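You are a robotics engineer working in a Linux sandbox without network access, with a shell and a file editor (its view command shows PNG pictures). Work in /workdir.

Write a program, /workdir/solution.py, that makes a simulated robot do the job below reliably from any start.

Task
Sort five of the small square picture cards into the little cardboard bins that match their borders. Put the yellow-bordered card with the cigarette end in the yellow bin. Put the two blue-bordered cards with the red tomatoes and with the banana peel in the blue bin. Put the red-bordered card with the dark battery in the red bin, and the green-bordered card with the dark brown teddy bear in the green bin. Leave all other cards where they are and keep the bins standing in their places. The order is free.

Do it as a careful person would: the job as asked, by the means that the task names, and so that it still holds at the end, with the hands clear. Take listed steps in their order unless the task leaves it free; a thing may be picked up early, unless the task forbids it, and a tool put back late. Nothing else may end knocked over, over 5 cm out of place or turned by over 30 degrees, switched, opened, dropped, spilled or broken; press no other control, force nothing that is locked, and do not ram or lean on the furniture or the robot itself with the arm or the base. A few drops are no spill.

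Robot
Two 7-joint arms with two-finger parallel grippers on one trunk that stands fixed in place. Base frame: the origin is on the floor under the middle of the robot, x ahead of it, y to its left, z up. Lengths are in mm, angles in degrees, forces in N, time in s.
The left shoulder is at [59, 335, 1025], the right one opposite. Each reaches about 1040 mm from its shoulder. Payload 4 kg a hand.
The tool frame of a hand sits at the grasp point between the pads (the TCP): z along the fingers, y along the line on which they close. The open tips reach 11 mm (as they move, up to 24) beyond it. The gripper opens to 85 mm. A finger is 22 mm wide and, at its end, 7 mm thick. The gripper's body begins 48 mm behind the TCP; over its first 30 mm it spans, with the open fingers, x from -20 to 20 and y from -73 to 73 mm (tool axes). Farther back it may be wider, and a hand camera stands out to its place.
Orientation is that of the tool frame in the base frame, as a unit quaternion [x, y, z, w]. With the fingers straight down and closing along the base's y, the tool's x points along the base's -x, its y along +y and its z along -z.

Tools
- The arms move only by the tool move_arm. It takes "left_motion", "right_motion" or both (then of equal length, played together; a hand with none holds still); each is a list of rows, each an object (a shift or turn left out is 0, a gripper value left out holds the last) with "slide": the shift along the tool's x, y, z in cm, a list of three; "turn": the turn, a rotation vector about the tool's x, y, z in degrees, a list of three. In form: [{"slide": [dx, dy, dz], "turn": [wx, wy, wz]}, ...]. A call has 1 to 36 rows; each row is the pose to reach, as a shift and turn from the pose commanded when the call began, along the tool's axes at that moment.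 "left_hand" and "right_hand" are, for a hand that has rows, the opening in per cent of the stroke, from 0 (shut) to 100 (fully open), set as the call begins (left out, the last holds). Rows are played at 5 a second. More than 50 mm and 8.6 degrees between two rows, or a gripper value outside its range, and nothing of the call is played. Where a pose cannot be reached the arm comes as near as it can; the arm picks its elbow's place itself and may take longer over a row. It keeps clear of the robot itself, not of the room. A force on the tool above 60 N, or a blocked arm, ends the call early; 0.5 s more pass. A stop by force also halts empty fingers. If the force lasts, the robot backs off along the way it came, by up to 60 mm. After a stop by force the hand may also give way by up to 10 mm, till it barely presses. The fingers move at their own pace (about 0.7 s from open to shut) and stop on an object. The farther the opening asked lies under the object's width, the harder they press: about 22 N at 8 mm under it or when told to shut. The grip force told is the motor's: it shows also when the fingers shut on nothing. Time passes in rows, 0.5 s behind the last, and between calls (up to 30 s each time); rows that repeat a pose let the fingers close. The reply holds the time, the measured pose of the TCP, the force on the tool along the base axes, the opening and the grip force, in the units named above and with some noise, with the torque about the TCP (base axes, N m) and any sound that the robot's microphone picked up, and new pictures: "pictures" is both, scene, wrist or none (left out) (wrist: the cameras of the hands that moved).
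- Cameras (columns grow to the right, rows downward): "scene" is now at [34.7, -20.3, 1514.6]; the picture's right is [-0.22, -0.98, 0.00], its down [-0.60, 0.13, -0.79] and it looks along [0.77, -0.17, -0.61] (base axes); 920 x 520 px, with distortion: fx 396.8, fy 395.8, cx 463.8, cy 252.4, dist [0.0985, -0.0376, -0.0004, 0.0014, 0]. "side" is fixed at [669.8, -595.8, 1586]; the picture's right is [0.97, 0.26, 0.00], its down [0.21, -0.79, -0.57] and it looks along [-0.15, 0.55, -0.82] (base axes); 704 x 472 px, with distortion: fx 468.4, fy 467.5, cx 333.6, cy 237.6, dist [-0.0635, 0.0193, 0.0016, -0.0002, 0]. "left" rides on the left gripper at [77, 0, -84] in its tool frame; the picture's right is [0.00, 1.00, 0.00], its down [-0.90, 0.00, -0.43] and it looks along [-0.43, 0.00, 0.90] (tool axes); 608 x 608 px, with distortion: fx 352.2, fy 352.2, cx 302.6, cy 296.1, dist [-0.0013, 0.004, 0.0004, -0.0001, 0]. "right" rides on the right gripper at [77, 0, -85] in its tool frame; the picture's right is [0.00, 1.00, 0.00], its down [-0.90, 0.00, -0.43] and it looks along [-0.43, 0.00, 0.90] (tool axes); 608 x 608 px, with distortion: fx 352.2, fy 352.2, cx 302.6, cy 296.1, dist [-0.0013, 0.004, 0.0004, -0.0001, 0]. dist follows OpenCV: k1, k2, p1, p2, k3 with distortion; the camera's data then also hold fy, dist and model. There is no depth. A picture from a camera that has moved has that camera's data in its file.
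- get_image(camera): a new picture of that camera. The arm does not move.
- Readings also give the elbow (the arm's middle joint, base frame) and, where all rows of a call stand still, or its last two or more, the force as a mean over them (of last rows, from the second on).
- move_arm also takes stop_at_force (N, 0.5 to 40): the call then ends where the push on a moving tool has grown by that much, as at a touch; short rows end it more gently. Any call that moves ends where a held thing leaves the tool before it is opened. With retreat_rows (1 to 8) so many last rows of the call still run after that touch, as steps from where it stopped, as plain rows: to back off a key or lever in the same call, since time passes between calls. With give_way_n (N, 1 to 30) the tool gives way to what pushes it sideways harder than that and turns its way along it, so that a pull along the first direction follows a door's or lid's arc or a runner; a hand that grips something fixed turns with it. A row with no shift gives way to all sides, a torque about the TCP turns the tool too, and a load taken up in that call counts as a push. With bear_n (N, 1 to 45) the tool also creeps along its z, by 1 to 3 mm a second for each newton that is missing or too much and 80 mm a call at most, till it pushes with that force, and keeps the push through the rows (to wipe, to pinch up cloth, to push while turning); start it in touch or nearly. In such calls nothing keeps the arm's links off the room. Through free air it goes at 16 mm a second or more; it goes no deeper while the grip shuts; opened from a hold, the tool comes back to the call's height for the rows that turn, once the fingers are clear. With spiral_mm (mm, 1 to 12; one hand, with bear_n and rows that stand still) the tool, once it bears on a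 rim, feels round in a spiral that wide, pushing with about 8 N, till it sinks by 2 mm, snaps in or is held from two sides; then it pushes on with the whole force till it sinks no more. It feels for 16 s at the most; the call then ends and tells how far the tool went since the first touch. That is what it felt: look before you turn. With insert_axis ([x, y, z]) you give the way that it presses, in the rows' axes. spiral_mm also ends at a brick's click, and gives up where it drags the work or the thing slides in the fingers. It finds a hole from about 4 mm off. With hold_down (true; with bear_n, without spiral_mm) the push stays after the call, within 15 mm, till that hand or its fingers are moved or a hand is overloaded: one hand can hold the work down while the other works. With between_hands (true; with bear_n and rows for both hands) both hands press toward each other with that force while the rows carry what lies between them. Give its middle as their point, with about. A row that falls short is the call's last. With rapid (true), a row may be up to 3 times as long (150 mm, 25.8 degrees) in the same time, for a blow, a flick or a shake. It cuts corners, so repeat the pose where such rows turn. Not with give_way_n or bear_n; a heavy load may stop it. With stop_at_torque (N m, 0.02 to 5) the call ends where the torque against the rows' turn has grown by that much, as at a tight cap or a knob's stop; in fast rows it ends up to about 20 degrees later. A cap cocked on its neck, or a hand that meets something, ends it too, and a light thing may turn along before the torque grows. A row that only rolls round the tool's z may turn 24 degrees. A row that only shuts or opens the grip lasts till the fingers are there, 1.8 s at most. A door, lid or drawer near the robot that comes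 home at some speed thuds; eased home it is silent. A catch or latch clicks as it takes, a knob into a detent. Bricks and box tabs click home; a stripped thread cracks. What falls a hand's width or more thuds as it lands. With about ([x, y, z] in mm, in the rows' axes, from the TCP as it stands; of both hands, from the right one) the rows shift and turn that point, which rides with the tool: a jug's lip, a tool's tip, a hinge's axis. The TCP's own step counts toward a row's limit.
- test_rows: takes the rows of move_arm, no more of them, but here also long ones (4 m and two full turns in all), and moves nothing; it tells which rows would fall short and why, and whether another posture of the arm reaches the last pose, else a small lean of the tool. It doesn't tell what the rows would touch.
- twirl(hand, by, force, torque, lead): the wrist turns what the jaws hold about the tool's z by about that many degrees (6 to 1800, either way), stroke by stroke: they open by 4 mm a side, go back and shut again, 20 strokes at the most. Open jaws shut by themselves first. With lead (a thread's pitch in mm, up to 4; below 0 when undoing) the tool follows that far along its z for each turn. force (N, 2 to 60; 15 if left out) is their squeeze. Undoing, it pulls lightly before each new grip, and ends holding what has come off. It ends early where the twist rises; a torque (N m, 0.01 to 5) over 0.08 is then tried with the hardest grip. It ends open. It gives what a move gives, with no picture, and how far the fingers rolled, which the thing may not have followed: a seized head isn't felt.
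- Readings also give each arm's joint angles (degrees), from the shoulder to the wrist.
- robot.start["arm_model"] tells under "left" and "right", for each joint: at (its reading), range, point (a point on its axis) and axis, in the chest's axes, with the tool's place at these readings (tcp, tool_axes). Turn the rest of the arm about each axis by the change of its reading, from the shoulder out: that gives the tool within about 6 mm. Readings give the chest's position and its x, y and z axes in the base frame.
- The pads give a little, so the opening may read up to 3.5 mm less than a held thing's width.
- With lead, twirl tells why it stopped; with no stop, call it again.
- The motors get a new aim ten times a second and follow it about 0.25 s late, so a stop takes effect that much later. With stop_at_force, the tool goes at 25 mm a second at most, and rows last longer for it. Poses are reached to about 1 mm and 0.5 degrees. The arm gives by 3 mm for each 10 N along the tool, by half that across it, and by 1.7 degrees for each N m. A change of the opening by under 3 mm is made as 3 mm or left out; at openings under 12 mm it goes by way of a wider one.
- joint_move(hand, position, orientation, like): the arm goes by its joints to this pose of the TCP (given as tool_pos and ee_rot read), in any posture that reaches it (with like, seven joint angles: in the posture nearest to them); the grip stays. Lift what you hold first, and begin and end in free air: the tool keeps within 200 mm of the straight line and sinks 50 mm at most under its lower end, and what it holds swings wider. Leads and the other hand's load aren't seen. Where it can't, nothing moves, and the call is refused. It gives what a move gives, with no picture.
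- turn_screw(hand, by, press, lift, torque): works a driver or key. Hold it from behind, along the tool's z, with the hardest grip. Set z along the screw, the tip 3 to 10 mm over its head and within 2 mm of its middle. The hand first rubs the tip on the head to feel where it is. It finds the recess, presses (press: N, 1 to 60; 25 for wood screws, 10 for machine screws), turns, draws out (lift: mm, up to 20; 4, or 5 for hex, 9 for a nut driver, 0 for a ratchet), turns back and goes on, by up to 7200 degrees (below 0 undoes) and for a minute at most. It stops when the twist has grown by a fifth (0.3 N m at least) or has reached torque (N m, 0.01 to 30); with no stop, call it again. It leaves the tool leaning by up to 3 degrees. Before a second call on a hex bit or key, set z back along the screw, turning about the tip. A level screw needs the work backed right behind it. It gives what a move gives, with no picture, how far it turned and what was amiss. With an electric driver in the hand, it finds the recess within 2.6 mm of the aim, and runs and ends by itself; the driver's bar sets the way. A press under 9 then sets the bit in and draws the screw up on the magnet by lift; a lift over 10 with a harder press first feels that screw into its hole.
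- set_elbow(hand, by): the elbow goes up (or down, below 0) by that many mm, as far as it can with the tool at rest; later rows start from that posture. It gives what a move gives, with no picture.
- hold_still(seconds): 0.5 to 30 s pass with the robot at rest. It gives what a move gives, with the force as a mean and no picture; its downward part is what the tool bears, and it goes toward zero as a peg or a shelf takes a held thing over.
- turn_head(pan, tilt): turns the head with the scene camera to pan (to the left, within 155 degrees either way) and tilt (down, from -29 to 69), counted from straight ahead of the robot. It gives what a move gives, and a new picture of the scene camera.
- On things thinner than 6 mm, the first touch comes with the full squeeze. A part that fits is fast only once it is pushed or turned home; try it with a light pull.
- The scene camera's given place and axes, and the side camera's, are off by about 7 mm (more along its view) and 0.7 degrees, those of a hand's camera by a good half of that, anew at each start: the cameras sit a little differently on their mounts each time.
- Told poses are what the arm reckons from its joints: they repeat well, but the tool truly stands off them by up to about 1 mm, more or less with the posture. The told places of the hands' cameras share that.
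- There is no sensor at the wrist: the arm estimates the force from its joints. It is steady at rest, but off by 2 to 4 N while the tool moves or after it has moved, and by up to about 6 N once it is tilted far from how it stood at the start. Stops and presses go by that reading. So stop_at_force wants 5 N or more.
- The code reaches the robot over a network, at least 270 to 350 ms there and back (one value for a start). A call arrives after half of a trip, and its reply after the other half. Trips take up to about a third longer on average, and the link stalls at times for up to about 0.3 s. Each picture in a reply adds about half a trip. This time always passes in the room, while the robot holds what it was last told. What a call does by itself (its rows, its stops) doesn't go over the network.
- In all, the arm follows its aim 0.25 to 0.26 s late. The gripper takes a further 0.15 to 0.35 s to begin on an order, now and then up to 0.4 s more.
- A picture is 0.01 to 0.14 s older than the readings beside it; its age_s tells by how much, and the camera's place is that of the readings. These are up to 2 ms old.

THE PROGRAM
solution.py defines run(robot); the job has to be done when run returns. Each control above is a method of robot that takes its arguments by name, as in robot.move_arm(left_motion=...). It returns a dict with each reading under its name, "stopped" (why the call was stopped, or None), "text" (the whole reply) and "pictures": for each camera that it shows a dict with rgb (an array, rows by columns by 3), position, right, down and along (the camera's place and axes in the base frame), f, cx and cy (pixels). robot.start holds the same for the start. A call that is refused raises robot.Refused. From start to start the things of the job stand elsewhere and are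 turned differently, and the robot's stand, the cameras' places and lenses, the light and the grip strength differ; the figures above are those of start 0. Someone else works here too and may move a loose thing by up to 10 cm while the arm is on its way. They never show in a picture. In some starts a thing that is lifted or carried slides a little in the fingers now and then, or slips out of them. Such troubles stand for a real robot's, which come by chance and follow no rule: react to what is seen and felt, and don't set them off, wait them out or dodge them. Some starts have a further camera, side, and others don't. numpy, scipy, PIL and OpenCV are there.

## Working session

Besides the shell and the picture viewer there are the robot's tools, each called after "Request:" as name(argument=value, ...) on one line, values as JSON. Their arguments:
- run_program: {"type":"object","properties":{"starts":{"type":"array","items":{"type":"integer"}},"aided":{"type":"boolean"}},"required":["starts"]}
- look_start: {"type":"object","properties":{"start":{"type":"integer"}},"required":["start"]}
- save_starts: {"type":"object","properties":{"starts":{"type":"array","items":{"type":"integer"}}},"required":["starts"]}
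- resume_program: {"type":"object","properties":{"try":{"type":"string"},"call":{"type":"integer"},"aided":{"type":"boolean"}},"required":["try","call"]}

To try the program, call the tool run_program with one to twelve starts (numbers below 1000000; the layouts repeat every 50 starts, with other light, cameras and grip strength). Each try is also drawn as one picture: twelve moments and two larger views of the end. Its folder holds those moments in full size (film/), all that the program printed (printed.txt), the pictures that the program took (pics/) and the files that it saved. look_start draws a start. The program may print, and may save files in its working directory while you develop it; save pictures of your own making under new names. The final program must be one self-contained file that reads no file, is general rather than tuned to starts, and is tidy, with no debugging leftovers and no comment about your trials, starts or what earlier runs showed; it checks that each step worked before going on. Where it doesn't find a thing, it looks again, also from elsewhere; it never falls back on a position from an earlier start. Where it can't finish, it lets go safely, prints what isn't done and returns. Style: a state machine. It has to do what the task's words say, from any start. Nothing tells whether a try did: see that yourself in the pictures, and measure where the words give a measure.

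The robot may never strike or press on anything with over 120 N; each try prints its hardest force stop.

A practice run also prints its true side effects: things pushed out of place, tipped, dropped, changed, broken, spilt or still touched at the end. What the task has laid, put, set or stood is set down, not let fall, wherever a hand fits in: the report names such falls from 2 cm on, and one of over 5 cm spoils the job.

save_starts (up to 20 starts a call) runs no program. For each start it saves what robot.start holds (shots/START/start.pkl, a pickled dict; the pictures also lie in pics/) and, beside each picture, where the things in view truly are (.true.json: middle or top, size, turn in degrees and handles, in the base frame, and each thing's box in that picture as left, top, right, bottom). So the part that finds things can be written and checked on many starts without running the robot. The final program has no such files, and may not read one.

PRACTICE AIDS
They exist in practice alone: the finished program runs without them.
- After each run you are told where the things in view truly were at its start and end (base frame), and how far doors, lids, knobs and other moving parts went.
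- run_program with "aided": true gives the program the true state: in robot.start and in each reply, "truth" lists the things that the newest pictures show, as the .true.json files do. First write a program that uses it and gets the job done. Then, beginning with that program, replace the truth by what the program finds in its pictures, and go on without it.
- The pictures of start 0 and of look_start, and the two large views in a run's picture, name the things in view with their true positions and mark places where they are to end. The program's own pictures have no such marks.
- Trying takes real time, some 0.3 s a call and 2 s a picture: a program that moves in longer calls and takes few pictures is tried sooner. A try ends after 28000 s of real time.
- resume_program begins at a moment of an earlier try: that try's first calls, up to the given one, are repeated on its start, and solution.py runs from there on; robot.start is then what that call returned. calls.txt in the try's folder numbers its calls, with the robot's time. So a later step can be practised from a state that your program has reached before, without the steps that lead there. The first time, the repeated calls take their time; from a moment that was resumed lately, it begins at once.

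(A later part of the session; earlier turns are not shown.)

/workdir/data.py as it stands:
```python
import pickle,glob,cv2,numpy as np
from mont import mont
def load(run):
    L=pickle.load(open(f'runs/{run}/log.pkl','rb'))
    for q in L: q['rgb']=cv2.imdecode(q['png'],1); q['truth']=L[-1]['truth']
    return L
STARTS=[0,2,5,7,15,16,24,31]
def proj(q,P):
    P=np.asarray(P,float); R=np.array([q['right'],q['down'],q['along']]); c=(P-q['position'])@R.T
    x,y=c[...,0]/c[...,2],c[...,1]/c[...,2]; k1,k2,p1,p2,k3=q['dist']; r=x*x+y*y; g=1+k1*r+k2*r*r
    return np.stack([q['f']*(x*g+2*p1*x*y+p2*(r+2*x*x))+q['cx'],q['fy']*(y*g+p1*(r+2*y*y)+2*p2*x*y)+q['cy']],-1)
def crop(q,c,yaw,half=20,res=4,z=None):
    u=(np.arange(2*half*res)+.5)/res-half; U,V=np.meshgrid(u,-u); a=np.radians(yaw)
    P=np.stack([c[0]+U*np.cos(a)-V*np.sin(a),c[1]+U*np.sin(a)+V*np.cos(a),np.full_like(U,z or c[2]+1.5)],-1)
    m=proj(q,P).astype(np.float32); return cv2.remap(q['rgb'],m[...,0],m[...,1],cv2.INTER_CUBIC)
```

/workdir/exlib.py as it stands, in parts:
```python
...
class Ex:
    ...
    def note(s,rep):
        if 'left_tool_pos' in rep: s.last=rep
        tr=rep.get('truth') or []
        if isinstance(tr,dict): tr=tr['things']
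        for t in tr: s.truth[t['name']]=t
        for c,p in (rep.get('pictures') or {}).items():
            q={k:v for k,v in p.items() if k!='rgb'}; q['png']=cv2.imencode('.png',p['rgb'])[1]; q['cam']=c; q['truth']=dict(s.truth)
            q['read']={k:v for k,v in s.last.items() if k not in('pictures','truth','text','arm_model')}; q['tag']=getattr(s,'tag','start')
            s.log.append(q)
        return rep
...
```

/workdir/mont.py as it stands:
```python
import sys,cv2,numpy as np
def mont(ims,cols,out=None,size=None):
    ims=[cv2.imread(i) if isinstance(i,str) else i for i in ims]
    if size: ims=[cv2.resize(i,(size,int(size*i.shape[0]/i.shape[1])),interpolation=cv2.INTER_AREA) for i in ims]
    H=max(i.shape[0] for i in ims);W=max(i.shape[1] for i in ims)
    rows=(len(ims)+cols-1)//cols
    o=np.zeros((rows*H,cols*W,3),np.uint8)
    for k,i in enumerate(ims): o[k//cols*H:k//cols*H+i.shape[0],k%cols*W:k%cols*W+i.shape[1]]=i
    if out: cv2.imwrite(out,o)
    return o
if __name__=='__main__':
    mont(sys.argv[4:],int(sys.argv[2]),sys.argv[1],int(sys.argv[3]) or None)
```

View /workdir/v/a.png

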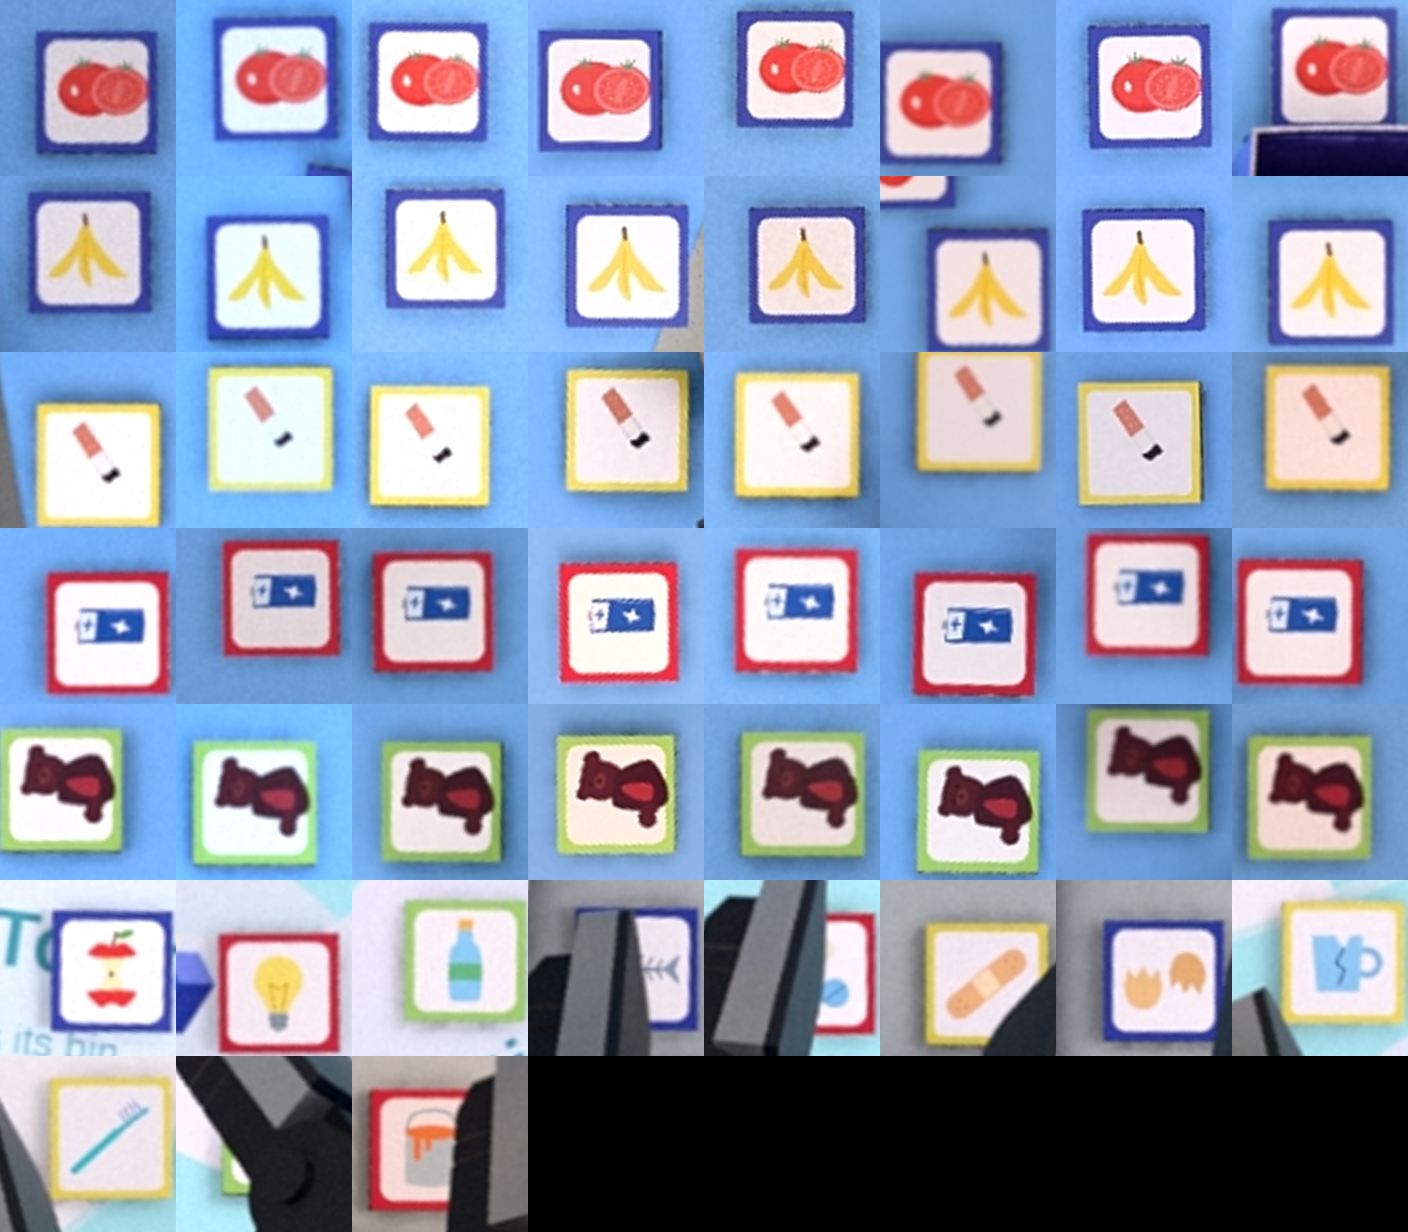

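```bash
cd /workdir; cat > mktpl.py <<'E'
from data import *
T=['tomato card','banana peel card','cigarette end card','battery card','teddy card']
out={}
for n in T:
    ims=[]
    for s in STARTS:
        for q in load(f'004_start{s}'):
            if q['tag']!=n: continue
            t=q['truth'][n]; im=crop(q,t['centre'],t['yaw'],half=26,res=8).astype(np.float32)
            ch=im/im.sum(2,keepdims=True); bg=np.median(np.vstack([ch[0],ch[-1],ch[:,0],ch[:,-1]]),0)
            m=(np.linalg.norm(cv2.GaussianBlur(ch,(0,0),2)-bg,axis=2)>.06).astype(np.uint8)
            m=cv2.morphologyEx(m,cv2.MORPH_CLOSE,np.ones((11,11)))
            c=max(cv2.findContours(m,cv2.RETR_EXTERNAL,cv2.CHAIN_APPROX_NONE)[0],key=cv2.contourArea)
            (cx,cy),(w,h),a=cv2.minAreaRect(c)
            if max(w,h)>265: continue
            W=np.float32([[1,0,cx-143.5],[0,1,cy-143.5]])
            ims.append((im,W))
    ref=np.mean([cv2.warpAffine(i,W,(288,288),flags=cv2.INTER_LINEAR|cv2.WARP_INVERSE_MAP) for i,W in ims],0)
    for it in range(2):
        al=[]
        for i,W in ims:
            g=lambda x:(x[...,0]+x[...,1]*0+x[...,2]).astype(np.float32)
            _,W2=cv2.findTransformECC(g(ref),g(i),W.copy(),cv2.MOTION_AFFINE)
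            a=cv2.warpAffine(i,W2,(288,288),flags=cv2.INTER_LINEAR|cv2.WARP_INVERSE_MAP)
            wh=np.median(a[222:232,90:180].reshape(-1,3),0); al.append(a/wh)
        ref=np.mean(al,0)
    out[n]=ref; print(n,len(ims))
pickle.dump(out,open('tpl.pkl','wb'))
v=[]
for n in T:
    im=cv2.resize(np.clip(out[n]*245,0,255).astype(np.uint8)[...,::-1],(360,360))
    for k in range(-15,16,5):
        cv2.line(im,(180+k*10,0),(180+k*10,359),(90,90,90)); cv2.line(im,(0,180+k*10),(359,180+k*10),(90,90,90))
    v.append(im)
mont(v,5,'v/a.png')
E
python mktpl.py
```

```text
tomato card 7
banana peel card 7
cigarette end card 7
battery card 8
teddy card 8
```

View /workdir/v/a.png

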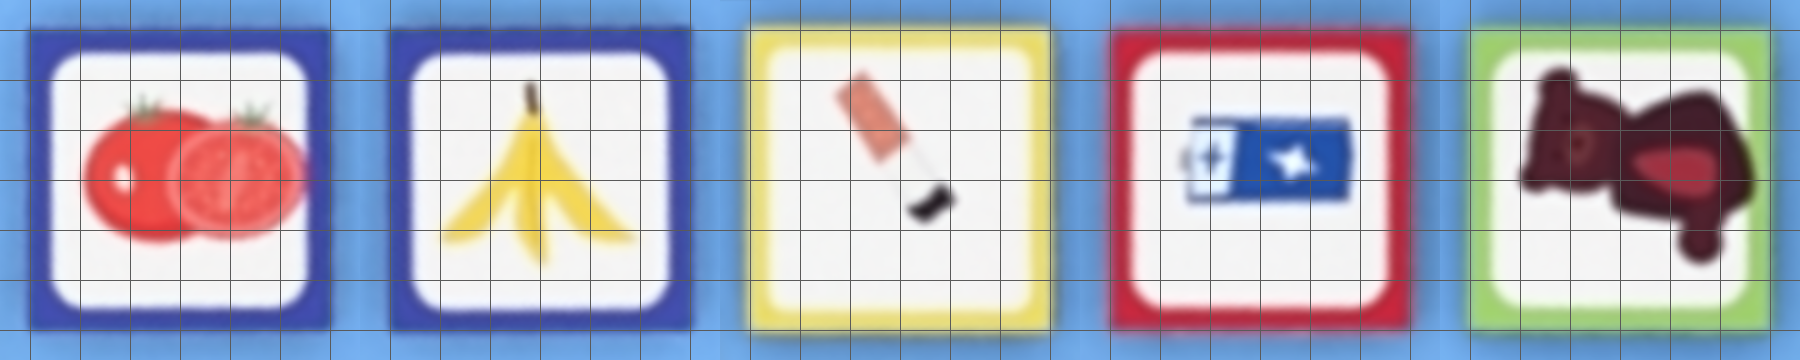

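```bash
cd /workdir; cat > fitsk.py <<'E'
from data import *
from scipy.optimize import least_squares
tp=pickle.load(open('tpl.pkl','rb'))
u=(np.arange(144)+.5)/4-18; X,Y=np.meshgrid(u,-u)
S={
'tomato card':((.27,.3,.7),12.8,3.5,[((.98,.33,.32),[(-2.9,.4,-1.1,.4,6.7),(4.8,0,6.6,0,6)])]),
'banana peel card':((.27,.3,.7),12.8,3.5,[((.98,.88,.35),[(-.5,4.5,-7.5,-4.5,1.6),(-.5,5,-.2,-6,1.5),(0,3,7,-4.7,1.6)]),((.4,.3,.25),[(-.9,9,-.6,7,.6)])]),
'cigarette end card':((.95,.9,.42),13.2,2.5,[((.9,.55,.5),[(-4.2,8.4,-1.4,3.8,2)]),((.15,.12,.15),[(2.1,-3.1,4.2,-1.7,1.3)])]),
'battery card':((.8,.15,.25),12.8,3.5,[((.13,.33,.7),[(-.5,4.1,7.2,4.1,2.2),(-.8,0,7.2,0,2.2)]),((.6,.7,.85),[(-5,4,-5,0,2.3)]),((.9,.93,1),[(2.7,1.8,4,1.8,1.4)])]),
'teddy card':((.65,.85,.45),12.8,3.5,[((.28,.12,.17),[(-5,3.5,-3,3.5,5),(-6,9.3,-8.5,0.5,1.8),(5,2,7.5,2,6.2),(8,0,8,-6,2.2)]),((.65,.2,.27),[(4,1.5,7.5,.8,2.2)])])}
def draw(b,h,r,G):
    d=np.hypot(np.maximum(abs(X)-h+r,0),np.maximum(abs(Y)-h+r,0))-r
    im=np.zeros(X.shape+(3,))+b
    def paint(d,c):
        a=np.clip(.5-d*3,0,1)[...,None]; im[:]=im*(1-a)+a*np.array(c)
    paint(d,(1,1,1))
    for c,st in G:
        for x0,y0,x1,y1,w in st:
            t=np.clip(((X-x0)*(x1-x0)+(Y-y0)*(y1-y0))/((x1-x0)**2+(y1-y0)**2),0,1)
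            paint(np.hypot(X-x0-t*(x1-x0),Y-y0-t*(y1-y0))-w,c)
    return cv2.GaussianBlur(im,(0,0),1.4)
v=[];v2=[]
for n,(b,h,r,G) in S.items():
    ref=cv2.resize(tp[n],(144,144),interpolation=cv2.INTER_AREA); m=(abs(X)<14.3)&(abs(Y)<14.3)
    p0=np.concatenate([b,[h,r]]+[np.concatenate([c,np.ravel(st)]) for c,st in G]+[[0,0]])
    def un(p):
        k=5;g=[]
        for c,st in G: g.append((p[k:k+3],p[k+3:k+3+5*len(st)].reshape(-1,5))); k+=3+5*len(st)
        return p[:3],p[3],p[4],g
    from scipy.ndimage import shift
    gy,gx=np.gradient(ref,axis=(0,1))
    f=lambda p:np.concatenate([(draw(*un(p))-ref-gx*p[-2]*4+gy*p[-1]*4)[m].ravel(),(p-p0)*.3])
    p=least_squares(f,p0,diff_step=1e-3,max_nfev=15).x
    b,h,r,g=un(p); print(n,b.round(2).tolist(),round(h,2),round(r,2),p[-2:].round(2),[(c.round(2).tolist(),s.round(1).tolist()) for c,s in g])
    v.append(np.clip(draw(b,h,r,g)*245,0,255).astype(np.uint8)[...,::-1]); v2.append(np.clip(ref*245,0,255).astype(np.uint8)[...,::-1])
mont(v+v2,5,'v/a.png')
E
python fitsk.py
python - <<'E'
from data import *
ims=[]
for s in (7,24):
  for q in load(f'004_start{s}'):
    if 'bin' in q['tag']:
        c=proj(q,q['truth'][q['tag']]['centre']).astype(int)
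        ims.append(cv2.resize(cv2.getRectSubPix(q['rgb'],(230,230),tuple(map(float,c))),(300,300),interpolation=cv2.INTER_CUBIC)[...,::-1])
mont(ims,6,'v/b.png')
E
```

```text
tomato card [0.27, 0.31, 0.67] 12.75 3.47 [-0.09 -0.06] [([0.95, 0.39, 0.38], [[-2.8, 0.3, -0.8, 0.6, 6.6], [5.0, -0.0, 6.7, 0.4, 5.9]])]
banana peel card [0.27, 0.31, 0.66] 12.79 3.46 [ 0.03 -0.17] [([0.99, 0.88, 0.4], [[-0.1, 4.0, -7.8, -5.0, 1.5], [-1.1, 5.2, -0.7, -6.1, 1.5], [-0.4, 2.5, 6.4, -4.9, 1.7]]), ([0.46, 0.36, 0.22], [[-1.0, 9.3, -0.6, 7.1, 0.5]])]
cigarette end card [0.96, 0.91, 0.53] 13.01 2.04 [-0.05  0.05] [([0.87, 0.57, 0.51], [[-4.0, 8.2, -1.4, 4.2, 2.1]]), ([0.23, 0.2, 0.23], [[2.3, -3.3, 4.4, -1.8, 1.1]])]
battery card [0.75, 0.2, 0.28] 12.76 3.48 [-0.02 -0.02] [([0.19, 0.35, 0.68], [[-2.5, 3.6, 6.9, 3.5, 2.6], [-3.2, 0.1, 7.1, 0.1, 2.3]]), ([0.77, 0.83, 0.93], [[-4.9, 4.3, -5.5, -0.2, 2.6]]), ([0.87, 0.94, 1.04], [[3.0, 1.9, 3.7, 1.7, 1.3]])]
teddy card [0.66, 0.84, 0.5] 12.74 3.44 [-0.04  0.01] [([0.31, 0.15, 0.19], [[-3.9, 3.6, -3.4, 3.8, 5.0], [-5.9, 9.5, -8.1, 0.4, 1.8], [4.6, 1.8, 7.3, 2.1, 6.3], [9.0, -0.0, 8.1, -6.3, 2.2]]), ([0.63, 0.2, 0.27], [[4.3, 1.2, 7.7, 0.6, 2.2]])]
```

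View /workdir/v/b.png

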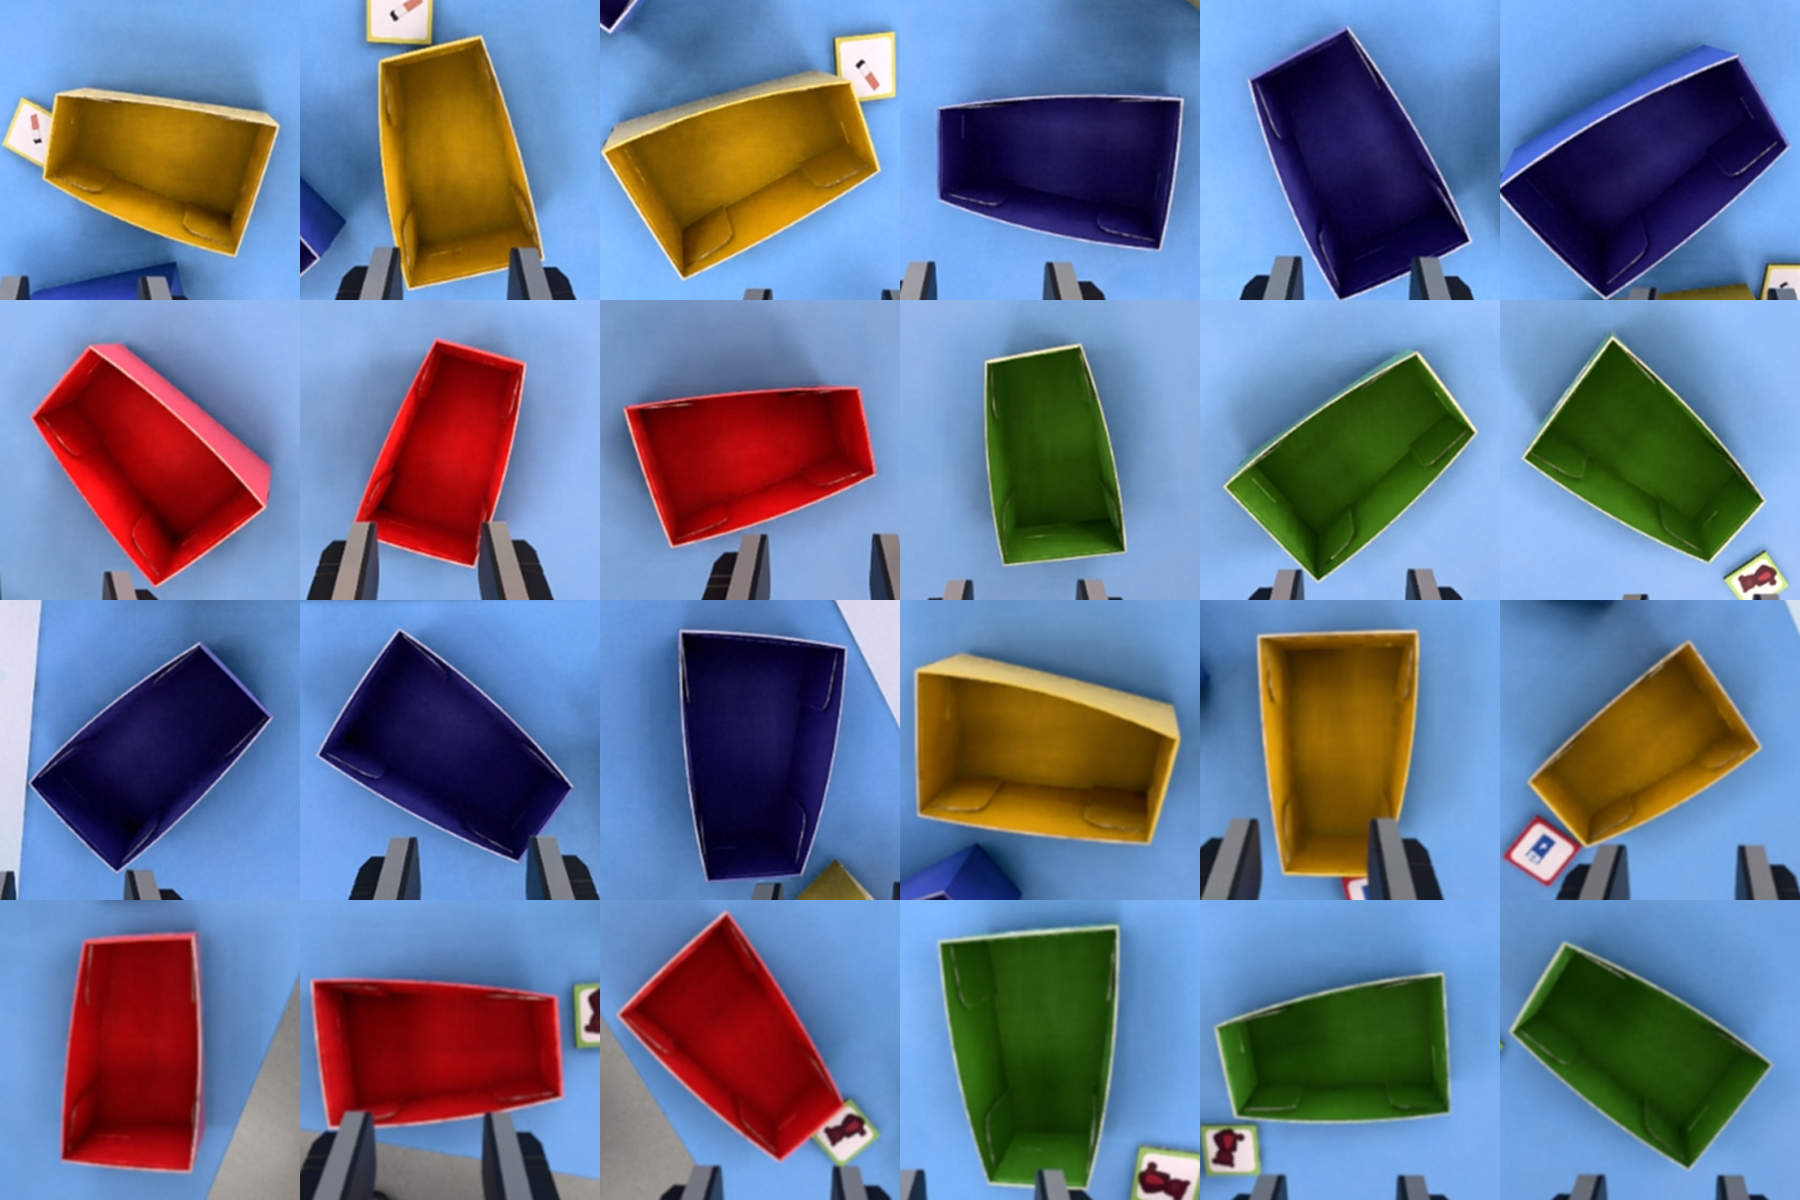

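```bash
cd /workdir; mkdir -p src; cat > src/p1_cards.py <<'E'
from dataclasses import dataclass, field
from functools import lru_cache

import cv2
import numpy as np
from scipy.optimize import least_squares
from scipy.spatial.transform import Rotation

UP = np.array([0.0, 0.0, 1.0])
CARD_HALF = 15.0
CARD_THICKNESS = 2.7

BORDER_RGB = {"blue": (0.27, 0.31, 0.67), "yellow": (0.96, 0.91, 0.50),
              "red": (0.77, 0.19, 0.27), "green": (0.66, 0.84, 0.48)}

# Each card: the colour of its border, and a sketch of its picture as strokes (rgb, x0, y0, x1, y1, radius).
CARDS = {
    "cigarette end": ("yellow", [((0.87, 0.57, 0.51), -4.0, 8.2, -1.4, 4.2, 2.1),
                                 ((0.23, 0.20, 0.23), 2.3, -3.3, 4.4, -1.8, 1.1)]),
    "tomato": ("blue", [((0.95, 0.35, 0.34), -2.8, 0.3, -0.8, 0.6, 6.6),
                        ((0.95, 0.42, 0.41), 5.0, 0.0, 6.7, 0.4, 5.9)]),
    "banana peel": ("blue", [((0.99, 0.88, 0.40), -0.1, 4.0, -7.8, -5.0, 1.5),
                             ((0.99, 0.88, 0.40), -1.1, 5.2, -0.7, -6.1, 1.5),
                             ((0.99, 0.88, 0.40), -0.4, 2.5, 6.4, -4.9, 1.7),
                             ((0.46, 0.36, 0.22), -1.0, 9.3, -0.6, 7.1, 0.5)]),
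    "battery": ("red", [((0.19, 0.35, 0.68), -2.5, 3.6, 6.9, 3.5, 2.6),
                        ((0.19, 0.35, 0.68), -3.2, 0.1, 7.1, 0.1, 2.3),
                        ((0.77, 0.83, 0.93), -4.9, 4.3, -5.5, -0.2, 2.6),
                        ((0.87, 0.94, 1.00), 3.0, 1.9, 3.7, 1.7, 1.3)]),
    "teddy bear": ("green", [((0.31, 0.15, 0.19), -3.9, 3.6, -3.4, 3.8, 5.0),
                             ((0.31, 0.15, 0.19), -5.9, 9.5, -8.1, 0.4, 1.8),
                             ((0.31, 0.15, 0.19), 4.6, 1.8, 7.3, 2.1, 6.3),
                             ((0.31, 0.15, 0.19), 9.0, 0.0, 8.1, -6.3, 2.2),
                             ((0.63, 0.20, 0.27), 4.3, 1.2, 7.7, 0.6, 2.2)]),
}


def turned(points, yaw):
    """Points (..., 2) turned about the origin by yaw (radians)."""
    c, s = np.cos(yaw), np.sin(yaw)
    return np.asarray(points) @ np.array([[c, s], [-s, c]])


def at_height(xy, z):
    xy = np.asarray(xy, float)
    return np.concatenate([xy, np.broadcast_to(z, xy.shape[:-1])[..., None]], axis=-1)


def square_grid(half, step):
    """Cell centres (n, n, 2) of a square round the origin; x runs along the columns."""
    ticks = np.arange(-half + step / 2, half, step)
    return np.stack(np.meshgrid(ticks, ticks), axis=-1)


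class View:
    """A picture with its camera."""

    def __init__(self, picture, shift=0.0):
        self.rgb = np.asarray(picture["rgb"], np.float32)
        self.position = np.asarray(picture["position"], float) + shift
        self.axes = np.array([picture["right"], picture["down"], picture["along"]], float)
        self.focal = np.array([picture["f"], picture.get("fy", picture["f"])], float)
        self.centre = np.array([picture["cx"], picture["cy"]], float)
        self.dist = np.array(picture.get("dist", np.zeros(5)), float)

    def project(self, points):
        local = (np.asarray(points) - self.position) @ self.axes.T
        flat = np.clip(local[..., :2] / np.maximum(local[..., 2:], 1.0), -1.6, 1.6)
        x, y = flat[..., 0], flat[..., 1]
        k1, k2, p1, p2, k3 = self.dist
        r2 = x * x + y * y
        radial = 1 + r2 * (k1 + r2 * (k2 + r2 * k3))
        bent = np.stack([x * radial + 2 * p1 * x * y + p2 * (r2 + 2 * x * x),
                         y * radial + 2 * p2 * x * y + p1 * (r2 + 2 * y * y)], axis=-1)
        return bent * self.focal + self.centre

    def cast(self, pixels, z):
        """Where the rays through these pixels meet the level z."""
        flat = (np.reshape(pixels, (-1, 1, 2)) - self.centre) / self.focal
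        rays = at_height(cv2.undistortPoints(flat, np.eye(3), self.dist)[:, 0], 1.0) @ self.axes
        return self.position[:2] + rays[:, :2] * (self.position[2] - z) / np.maximum(-rays[:, 2:], 0.2)

    def sample(self, pixels, image=None):
        """The picture (or an image of its size) at an (n, m, 2) array of pixels."""
        image = self.rgb if image is None else image
        return cv2.remap(image, pixels.astype(np.float32), None, cv2.INTER_LINEAR, borderMode=cv2.BORDER_REPLICATE)

    def mm_per_pixel(self, point):
        return float(np.linalg.norm(point - self.position) / self.focal[0])


@dataclass
class Card:
    """A card as seen in one view; name is None for a card that isn't one of the five."""
    name: str
    xy: np.ndarray
    yaw: float
    likeness: float
    seen_from: np.ndarray


FACE = square_grid(14.0, 1.0)
FACE_RADIUS = np.abs(FACE).max(axis=-1)


@lru_cache(maxsize=None)
def sketch(name, blur):
    """The card's face on the FACE grid, blurred by so many mm: its colours, and its share in each cell."""
    border, strokes = CARDS[name]
    grid = square_grid(20.0, 0.25)
    image = np.zeros(grid.shape[:2] + (4,), np.float32)
    image[np.abs(grid).max(axis=-1) < CARD_HALF] = BORDER_RGB[border] + (1.0,)
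    image[np.linalg.norm(np.maximum(np.abs(grid) - 9.5, 0), axis=-1) < 3.3] = 1.0
    for rgb, x0, y0, x1, y1, radius in strokes:
        line, offset = np.array([x1 - x0, y1 - y0]), grid - (x0, y0)
        along = np.clip(offset @ line / (line @ line), 0, 1)
        image[np.linalg.norm(offset - along[..., None] * line, axis=-1) < radius, :3] = rgb
    image = cv2.GaussianBlur(image, (0, 0), 4 * blur)[24:-24, 24:-24]
    image = cv2.resize(image, FACE.shape[:2], interpolation=cv2.INTER_AREA)
    return image[..., :3], image[..., 3:]


def whitened(view, pose, z, name, blur):
    """The face seen at pose = (x, y, yaw), freed from the light's colour and from the ground blurred into it."""
    colours, share = sketch(name, blur)
    seen = view.sample(view.project(at_height(pose[:2] + turned(FACE, pose[2]), z)))
    around = view.sample(view.project(at_height(pose[:2] + turned(FACE[None, FACE_RADIUS > 13][:, ::3] * 1.4, pose[2]), z)))
    seen = seen - (1 - share) * around.mean(axis=(0, 1))
    light = (seen * colours).sum(axis=(0, 1)) / (colours * colours).sum(axis=(0, 1))
    return seen / np.maximum(light, 1.0), colours


def correlation(a, b):
    a, b = a - a.mean(), b - b.mean()
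    return float((a * b).sum() / np.sqrt((a * a).sum() * (b * b).sum() + 1e-9))


def likeness(view, pose, z, name, blur):
    """How well both the picture and the border agree with the sketch (1 at best)."""
    seen, colours = whitened(view, pose, z, name, blur)
    return min(correlation(seen[part], colours[part]) for part in (FACE_RADIUS < 11, FACE_RADIUS > 9))


def card_outlines(view, z, centre, half, most):
    """Poses of the strongest pale squares with a darker frame, within half of centre."""
    step = 1.25
    ground = centre + square_grid(half + 22, step)
    pale = np.log(view.sample(view.project(at_height(ground, z))).min(axis=-1) + 8)
    yaws = np.radians(np.arange(0, 90, 7.5))
    responses = []
    for yaw in yaws:
        radius = np.abs(turned(square_grid(17.5 * step, step), -yaw)).max(axis=-1)
        inner, frame = np.exp(-(radius - 11) ** 2), np.exp(-(radius - 14) ** 2)
        responses.append(cv2.filter2D(pale, -1, (inner / inner.sum() - frame / frame.sum()).astype(np.float32)))
    best = np.max(responses, axis=0)
    rows, columns = np.nonzero((best == cv2.dilate(best, np.ones((13, 13), np.uint8))) & (best > 0.1))
    order = np.argsort(-best[rows, columns])[:most]
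    return [np.append(ground[r, c], yaws[np.argmax([each[r, c] for each in responses])])
            for r, c in zip(rows[order], columns[order])]


def find_cards(view, z, centre, half, most=60):
    """The wanted cards whose faces lie on the level z within half of centre, best first."""
    cards = []
    for outline in card_outlines(view, z, centre, half, most):
        blur = max(0.25, round(3.2 * view.mm_per_pixel(at_height(outline[:2], z))) / 4)
        trials = [(name, outline + (0, 0, quarter * np.pi / 2)) for name in CARDS for quarter in range(4)]
        scores = [likeness(view, pose, z, name, blur) for name, pose in trials]
        if max(scores) < 0.45:
            continue
        name, pose = trials[int(np.argmax(scores))]
        pose = refine(lambda p: np.subtract(*whitened(view, p, z, name, blur)).ravel(), pose, (0.4, 0.4, 0.03), 0.15)
        cards.append(Card(name, pose[:2], pose[2], likeness(view, pose, z, name, blur), view.position))
    return sorted(cards, key=lambda card: -card.likeness)


def refine(residuals, start, steps, tolerance, rounds=5):
    """Gauss-Newton with central differences; residuals far beyond tolerance count little."""
    x = np.array(start, float)
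    for _ in range(rounds):
        r = residuals(x)
        slopes = np.column_stack([(residuals(x + d) - residuals(x - d)) / 2 for d in np.diag(steps)])
        weight = 1 / np.sqrt(1 + (r / tolerance) ** 2)
        x -= np.clip(np.linalg.lstsq(slopes * weight[:, None], r * weight, rcond=1e-4)[0], -8, 8) * steps
    return x
E
cat > t_cards.py <<'E'
from data import *
import time
exec(open('src/p1_cards.py').read())
TN={'tomato':'tomato card','banana peel':'banana peel card','cigarette end':'cigarette end card','battery':'battery card','teddy bear':'teddy card'}
obs={}; pos={};neg={}
t0=time.time();n=0
for s in STARTS:
    L=load(f'004_start{s}')
    for i,q in enumerate(L):
        if q['cam'] not in('left','right'): continue
        v=View(q); c=v.cast([[304,200]],762.7)[0] if q['tag']!='start' else v.cast([[304,400]],762.7)[0]; n+=1
        for k in find_cards(v,762.7,c,450 if q['tag'] in('survey','start') else 230):
            t=q['truth'][TN[k.name]]; e=np.linalg.norm(k.xy-t['centre'][:2])
            (pos if e<16 else neg).setdefault((k.name,q['tag'] if q['tag'] in('survey','start') else 'close'),[]).append(round(k.likeness,2))
            if e<16 and k.likeness>.85: obs.setdefault((s,q['cam']),[]).append((i,k.name,v.project(at_height(k.xy,762.7)),k.yaw,k.likeness))
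print((time.time()-t0)/n)
for k in sorted(pos): print(k,len(pos[k]),'med',np.median(pos[k]),sorted(pos[k])[:6],'NEG',sorted(neg.get(k,[]))[-4:])
pickle.dump(obs,open('obs.pkl','wb'))
E
python t_cards.py
```

```text
0.7863441005453363
('banana peel', 'close') 35 med 0.97 [0.5, 0.53, 0.64, 0.73, 0.81, 0.89] NEG [0.72, 0.73, 0.74, 0.74]
('banana peel', 'start') 11 med 0.97 [0.96, 0.97, 0.97, 0.97, 0.97, 0.97] NEG [0.51, 0.58]
('banana peel', 'survey') 42 med 0.98 [0.87, 0.96, 0.96, 0.97, 0.97, 0.97] NEG [0.76, 0.76, 0.76, 0.77]
('battery', 'close') 46 med 0.97 [0.56, 0.57, 0.66, 0.68, 0.71, 0.8] NEG [0.69, 0.71, 0.72, 0.74]
('battery', 'start') 9 med 0.97 [0.62, 0.96, 0.97, 0.97, 0.97, 0.98] NEG [0.45, 0.5, 0.52, 0.58]
('battery', 'survey') 42 med 0.98 [0.95, 0.95, 0.95, 0.95, 0.96, 0.96] NEG [0.68, 0.7, 0.71, 0.72]
('cigarette end', 'close') 37 med 0.95 [0.76, 0.77, 0.87, 0.88, 0.89, 0.91] NEG [0.59, 0.6, 0.61, 0.61]
('cigarette end', 'survey') 7 med 0.92 [0.89, 0.91, 0.92, 0.92, 0.95, 0.96] NEG [0.63, 0.64, 0.65, 0.66]
('teddy bear', 'close') 29 med 0.96 [0.74, 0.82, 0.82, 0.91, 0.91, 0.91] NEG [0.59, 0.59, 0.62, 0.66]
('tomato', 'close') 36 med 0.975 [0.58, 0.58, 0.63, 0.65, 0.69, 0.7] NEG [0.7, 0.71, 0.72, 0.72]
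('tomato', 'start') 13 med 0.98 [0.74, 0.96, 0.97, 0.97, 0.98, 0.98] NEG [0.72, 0.73, 0.77, 0.83]
('tomato', 'survey') 37 med 0.98 [0.64, 0.71, 0.87, 0.94, 0.95, 0.97] NEG [0.75, 0.75, 0.76, 0.76]
```

```bash
cd /workdir; cat > t2.py <<'E'
from data import *
exec(open('src/p1_cards.py').read())
ims=[]
for n in ['cigarette end card','teddy card','cracked cup card']:
  for s in STARTS:
    L=load(f'004_start{s}')
    c=[]
    for q in L:
        if q['tag']=='survey':
            t=q['truth'][n]; p=proj(q,t['centre'])
            if 20<p[0]<590 and 20<p[1]<340: c.append(crop(q,t['centre'],t['yaw'],half=30,res=2)[...,::-1])
    ims.append(c[0])
mont(ims,8,'v/a.png')
E
python t2.py
```

```text
Traceback (most recent call last):
  File "/workdir/t2.py", line 12, in <module>
    ims.append(c[0])
               ~^^^
IndexError: list index out of range
```

View /workdir/v/a.png

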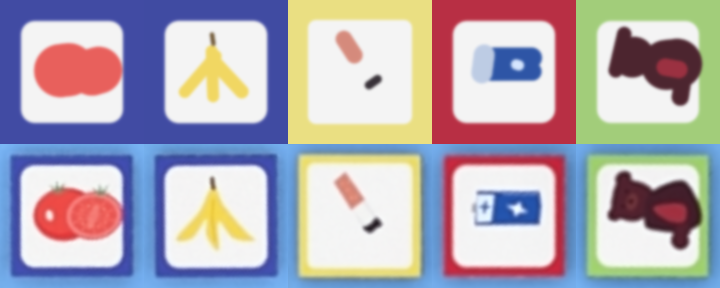

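```bash
cd /workdir; sed -i 's/ims.append(c\[0\])/ims.append(c[0] if c else ims[-1]*0)/' t2.py; python t2.py
```

```text
Traceback (most recent call last):
  File "/workdir/t2.py", line 12, in <module>
    ims.append(c[0] if c else ims[-1]*0)
                              ~~~^^^^
IndexError: list index out of range
```

View /workdir/v/a.png

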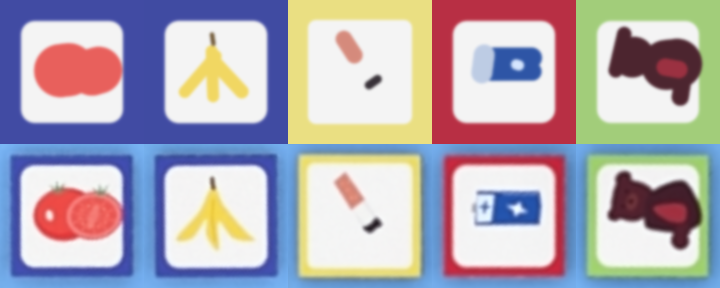

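```bash
cd /workdir; sed -i 's/ims\[-1\]\*0/np.zeros((120,120,3),np.uint8)/' t2.py; python t2.py && python - <<'E'
from data import *
L=load('004_start5'); S=[q['rgb'][...,::-1] for q in L if q['tag']=='survey']
a=mont([S[0],S[4],S[6],S[5]],4,size=400); b=cv2.imread('v/a.png'); b=cv2.resize(b,(1600,600))
cv2.imwrite('v/a.png',np.vstack([b,a]))
E
```

```text
(no output)
```

View /workdir/v/a.png

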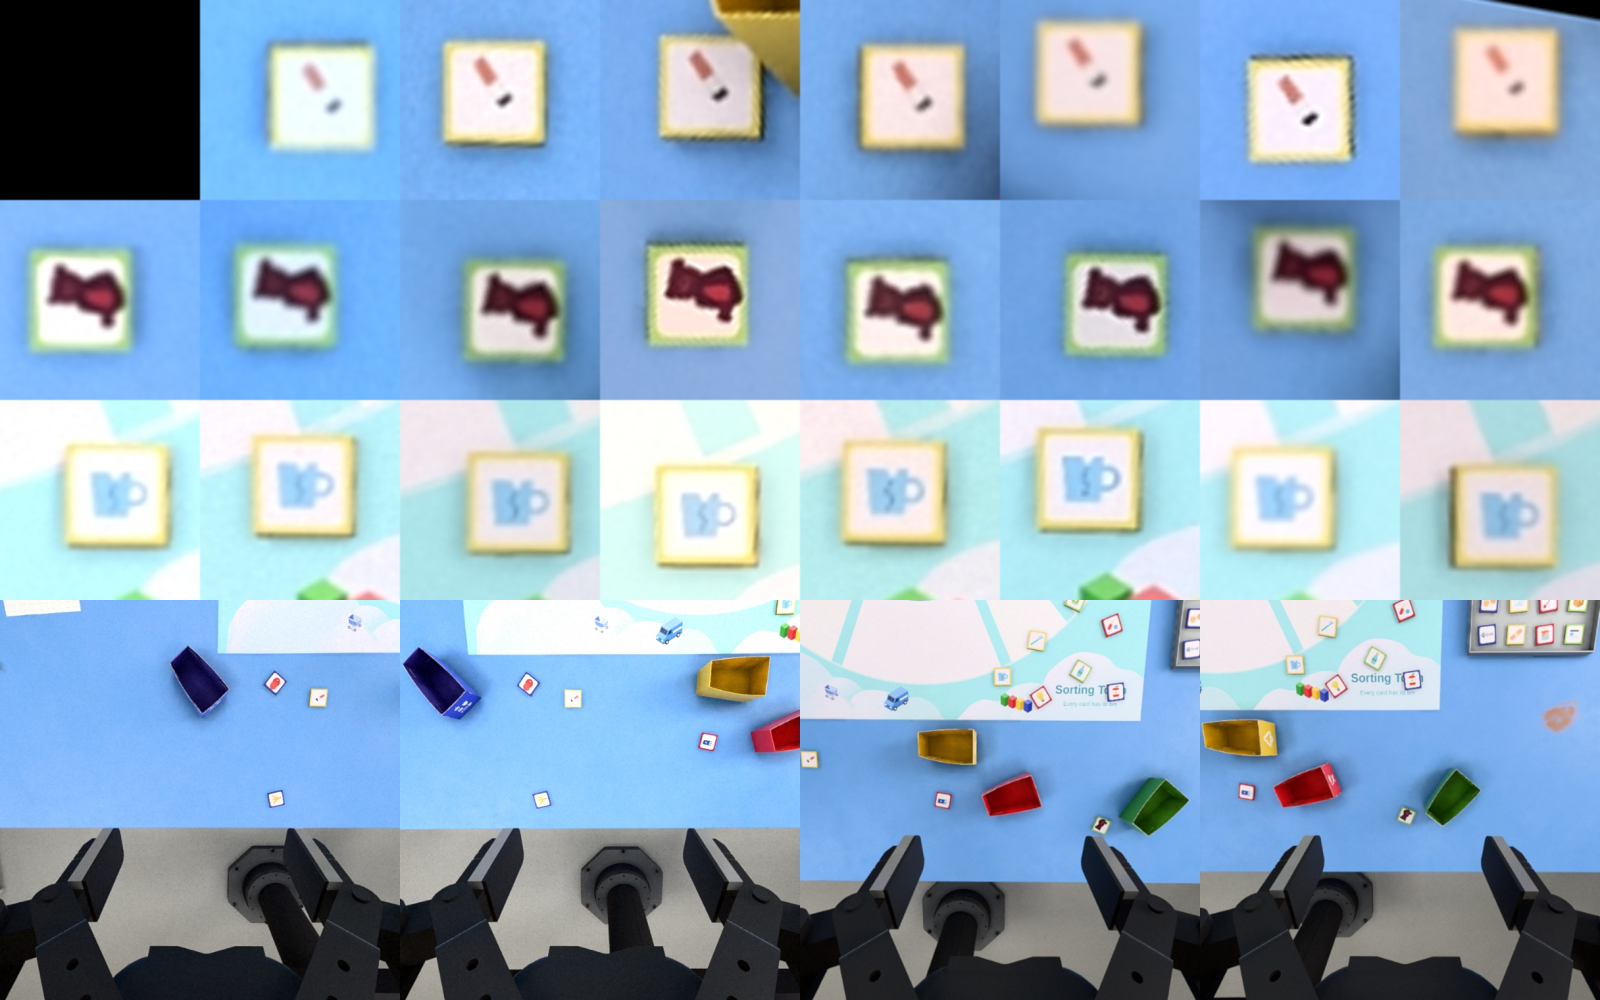

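```bash
cd /workdir; python - <<'E'
s=open('src/p1_cards.py').read()
a=s.index('def card_outlines'); b=s.index('def find_cards')
s=s[:a]+'''def card_outlines(view, z, centre, half, most):
    """Poses of the strongest pale squares with a darker frame, within half of centre."""
    step = 1.25
    ground = centre + square_grid(half + 22, step)
    pale = view.sample(view.project(at_height(ground, z))).min(axis=-1)
    level = cv2.blur(pale, (27, 27)) + 8
    yaws = np.radians(np.arange(0, 90, 7.5))
    responses = []
    for yaw in yaws:
        radius = np.abs(turned(square_grid(20.5 * step, step), -yaw)).max(axis=-1)
        inner, frame = np.exp(-(radius - 11) ** 2), np.exp(-(radius - 15) ** 2 / 3)
        responses.append(cv2.filter2D(pale, -1, (inner / inner.sum() - frame / frame.sum()).astype(np.float32)))
    best = np.max(responses, axis=0) / level
    rows, columns = np.nonzero((best == cv2.dilate(best, np.ones((13, 13), np.uint8))) & (best > 0.1))
    order = np.argsort(-best[rows, columns])[:most]
    return [np.append(ground[r, c], yaws[np.argmax([each[r, c] for each in responses])])
            for r, c in zip(rows[order], columns[order])]


'''+s[b:]
s=s.replace('most=60','most=100')
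open('src/p1_cards.py','w').write(s)
E
python t_cards.py
cat > ba.py <<'E'
from data import *
exec(open('src/p1_cards.py').read())
TN={'tomato':'tomato card','banana peel':'banana peel card','cigarette end':'cigarette end card','battery':'battery card','teddy bear':'teddy card'}
obs=pickle.load(open('obs.pkl','rb')); cal={}
def fixed(q,p):
    R=Rotation.from_quat(q['read'][q['cam']+'_ee_rot']).as_matrix()
    D=R@Rotation.from_rotvec(p[3:6],degrees=True).as_matrix()@R.T
    o=dict(q); o['position']=q['position']+R@p[:3]
    for k in('right','down','along'): o[k]=D@q[k]
    return o
if __name__=='__main__':
  for (s,h),O in obs.items():
    L=load(f'004_start{s}')
    def f(p):
        r=[]
        for i,n,px,yaw,l in O:
            if l<.93: continue
            k=list(TN).index(n); c=np.array(L[i]['truth'][TN[n]]['centre'][:2])+p[6+2*k:8+2*k]
            r.append(proj(fixed(L[i],p),[*c,762.7])-px)
        return np.concatenate(r+[p[6:]/.3*.5])
    o=least_squares(f,np.zeros(16),loss='soft_l1'); cal[s,h]=o.x[:6]
    q=L[O[0][0]]; R=Rotation.from_quat(q['read'][h+'_ee_rot']).as_matrix()
    print(s,h,len(O),o.x[:6].round(2),'rms',o.fun.std().round(2),'told',(R.T@(q['position']-q['read'][h+'_tool_pos'])).round(1),(R.T@q['along']).round(3),q['cx'],q['cy'])
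  pickle.dump(cal,open('cal.pkl','wb'))
E
python ba.py
```

```text
1.0627011719283523
('banana peel', 'close') 34 med 0.975 [0.5, 0.6, 0.73, 0.81, 0.89, 0.89] NEG [0.72, 0.73, 0.74, 0.74]
('banana peel', 'start') 11 med 0.97 [0.96, 0.97, 0.97, 0.97, 0.97, 0.97] NEG [0.51, 0.58, 0.75]
('banana peel', 'survey') 42 med 0.98 [0.87, 0.96, 0.96, 0.97, 0.97, 0.97] NEG [0.75, 0.76, 0.76, 0.77]
('battery', 'close') 46 med 0.97 [0.49, 0.59, 0.63, 0.68, 0.71, 0.8] NEG [0.69, 0.69, 0.7, 0.74]
('battery', 'start') 9 med 0.97 [0.62, 0.96, 0.97, 0.97, 0.97, 0.98] NEG [0.54, 0.56, 0.59, 0.69]
('battery', 'survey') 43 med 0.98 [0.44, 0.95, 0.95, 0.95, 0.95, 0.96] NEG [0.74, 0.74, 0.75, 0.75]
('cigarette end', 'close') 42 med 0.95 [0.48, 0.52, 0.57, 0.77, 0.78, 0.88] NEG [0.59, 0.62, 0.62, 0.62]
('cigarette end', 'start') 12 med 0.96 [0.94, 0.95, 0.95, 0.95, 0.95, 0.96] NEG [0.54, 0.55, 0.58, 0.58]
('cigarette end', 'survey') 43 med 0.97 [0.9, 0.91, 0.91, 0.91, 0.91, 0.92] NEG [0.66, 0.67, 0.68, 0.7]
('teddy bear', 'close') 43 med 0.96 [0.51, 0.56, 0.63, 0.74, 0.75, 0.81] NEG [0.63, 0.64, 0.64, 0.65]
('teddy bear', 'start') 6 med 0.955 [0.84, 0.94, 0.95, 0.96, 0.97, 0.97] NEG [0.65, 0.71, 0.71, 0.77]
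('teddy bear', 'survey') 38 med 0.97 [0.48, 0.53, 0.57, 0.93, 0.94, 0.94] NEG [0.58, 0.59, 0.59, 0.6]
('tomato', 'close') 36 med 0.97 [0.58, 0.58, 0.59, 0.65, 0.69, 0.7] NEG [0.71, 0.72, 0.72, 0.72]
('tomato', 'start') 13 med 0.98 [0.74, 0.96, 0.97, 0.97, 0.98, 0.98] NEG [0.84, 0.84, 0.85, 0.88]
('tomato', 'survey') 37 med 0.98 [0.64, 0.71, 0.87, 0.94, 0.95, 0.97] NEG [0.75, 0.75, 0.76, 0.76]
0 right 29 [-1.36 -7.24  2.92 -0.25  0.01 -0.17] rms 0.4 told [ 76.5  -0.2 -84.9] [-0.429 -0.002  0.903] 302.6 296.1
0 left 23 [-1.1   2.2   2.37 -0.09 -0.1   0.21] rms 0.3 told [ 75.6  -0.3 -84.9] [-0.431 -0.002  0.902] 302.6 296.1
2 right 21 [-3.53 -0.41 -7.32 -0.24 -0.27 -0.02] rms 0.28 told [ 77.9   0.1 -84.2] [-0.431 -0.     0.903] 302.6 296.1
2 left 44 [-3.18  0.8   4.75  0.23 -0.25  0.31] rms 0.31 told [ 76.1   0.4 -84.9] [-0.43   0.002  0.903] 302.6 296.1
5 right 21 [ 2.47 -0.79 -1.74  0.36 -0.3  -0.1 ] rms 0.61 told [ 76.8   0.5 -84.7] [-0.43   0.001  0.903] 302.6 296.1
5 left 24 [-1.61 -1.47 -2.67  0.11 -0.12  0.11] rms 0.79 told [ 77.6   0.  -84.6] [-0.43  -0.     0.903] 302.6 296.1
7 right 22 [ 3.39 -0.87 -3.88 -0.13 -0.16  0.09] rms 0.44 told [ 76.8   0.  -84.8] [-0.43   0.001  0.903] 302.6 296.1
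7 left 21 [ 2.1  -0.59  2.67  0.11  0.02 -0.23] rms 0.48 told [ 77.6   0.2 -85.1] [-0.429  0.001  0.903] 302.6 296.1
15 right 33 [ 1.08  3.25  5.39  0.23 -0.41 -0.24] rms 0.6 told [ 77.3   0.1 -84.7] [-0.429 -0.     0.903] 302.6 296.1
15 left 19 [ 1.3  -4.24 -6.6  -0.07 -0.3   0.09] rms 0.35 told [ 76.9  -0.7 -84.8] [-0.429 -0.001  0.903] 302.6 296.1
16 right 21 [-5.85  0.6   1.82 -0.19  0.02 -0.2 ] rms 0.19 told [ 76.7   0.5 -84.9] [-0.431  0.     0.902] 302.6 296.1
16 left 29 [ 5.75 -2.97  4.96  0.01 -0.01  0.17] rms 0.43 told [ 77.4  -0.1 -84.9] [-0.43  -0.     0.903] 302.6 296.1
24 right 30 [-2.23  3.81  3.64  0.04  0.18 -0.19] rms 0.48 told [ 77.2   0.2 -85. ] [-0.43  -0.001  0.903] 302.6 296.1
24 left 25 [ 0.76 -0.88  3.1  -0.15 -0.18  0.39] rms 0.21 told [ 76.9  -0.8 -85.2] [-0.43  -0.001  0.903] 302.6 296.1
31 right 16 [-1.09  4.18  4.9   0.34  0.06 -0.38] rms 0.26 told [ 76.7   0.4 -84.6] [-0.431 -0.002  0.902] 302.6 296.1
31 left 36 [ 1.76 -0.17  7.32 -0.16  0.18 -0.07] rms 0.41 told [ 77.5   0.6 -85.3] [-0.43   0.     0.903] 302.6 296.1
```

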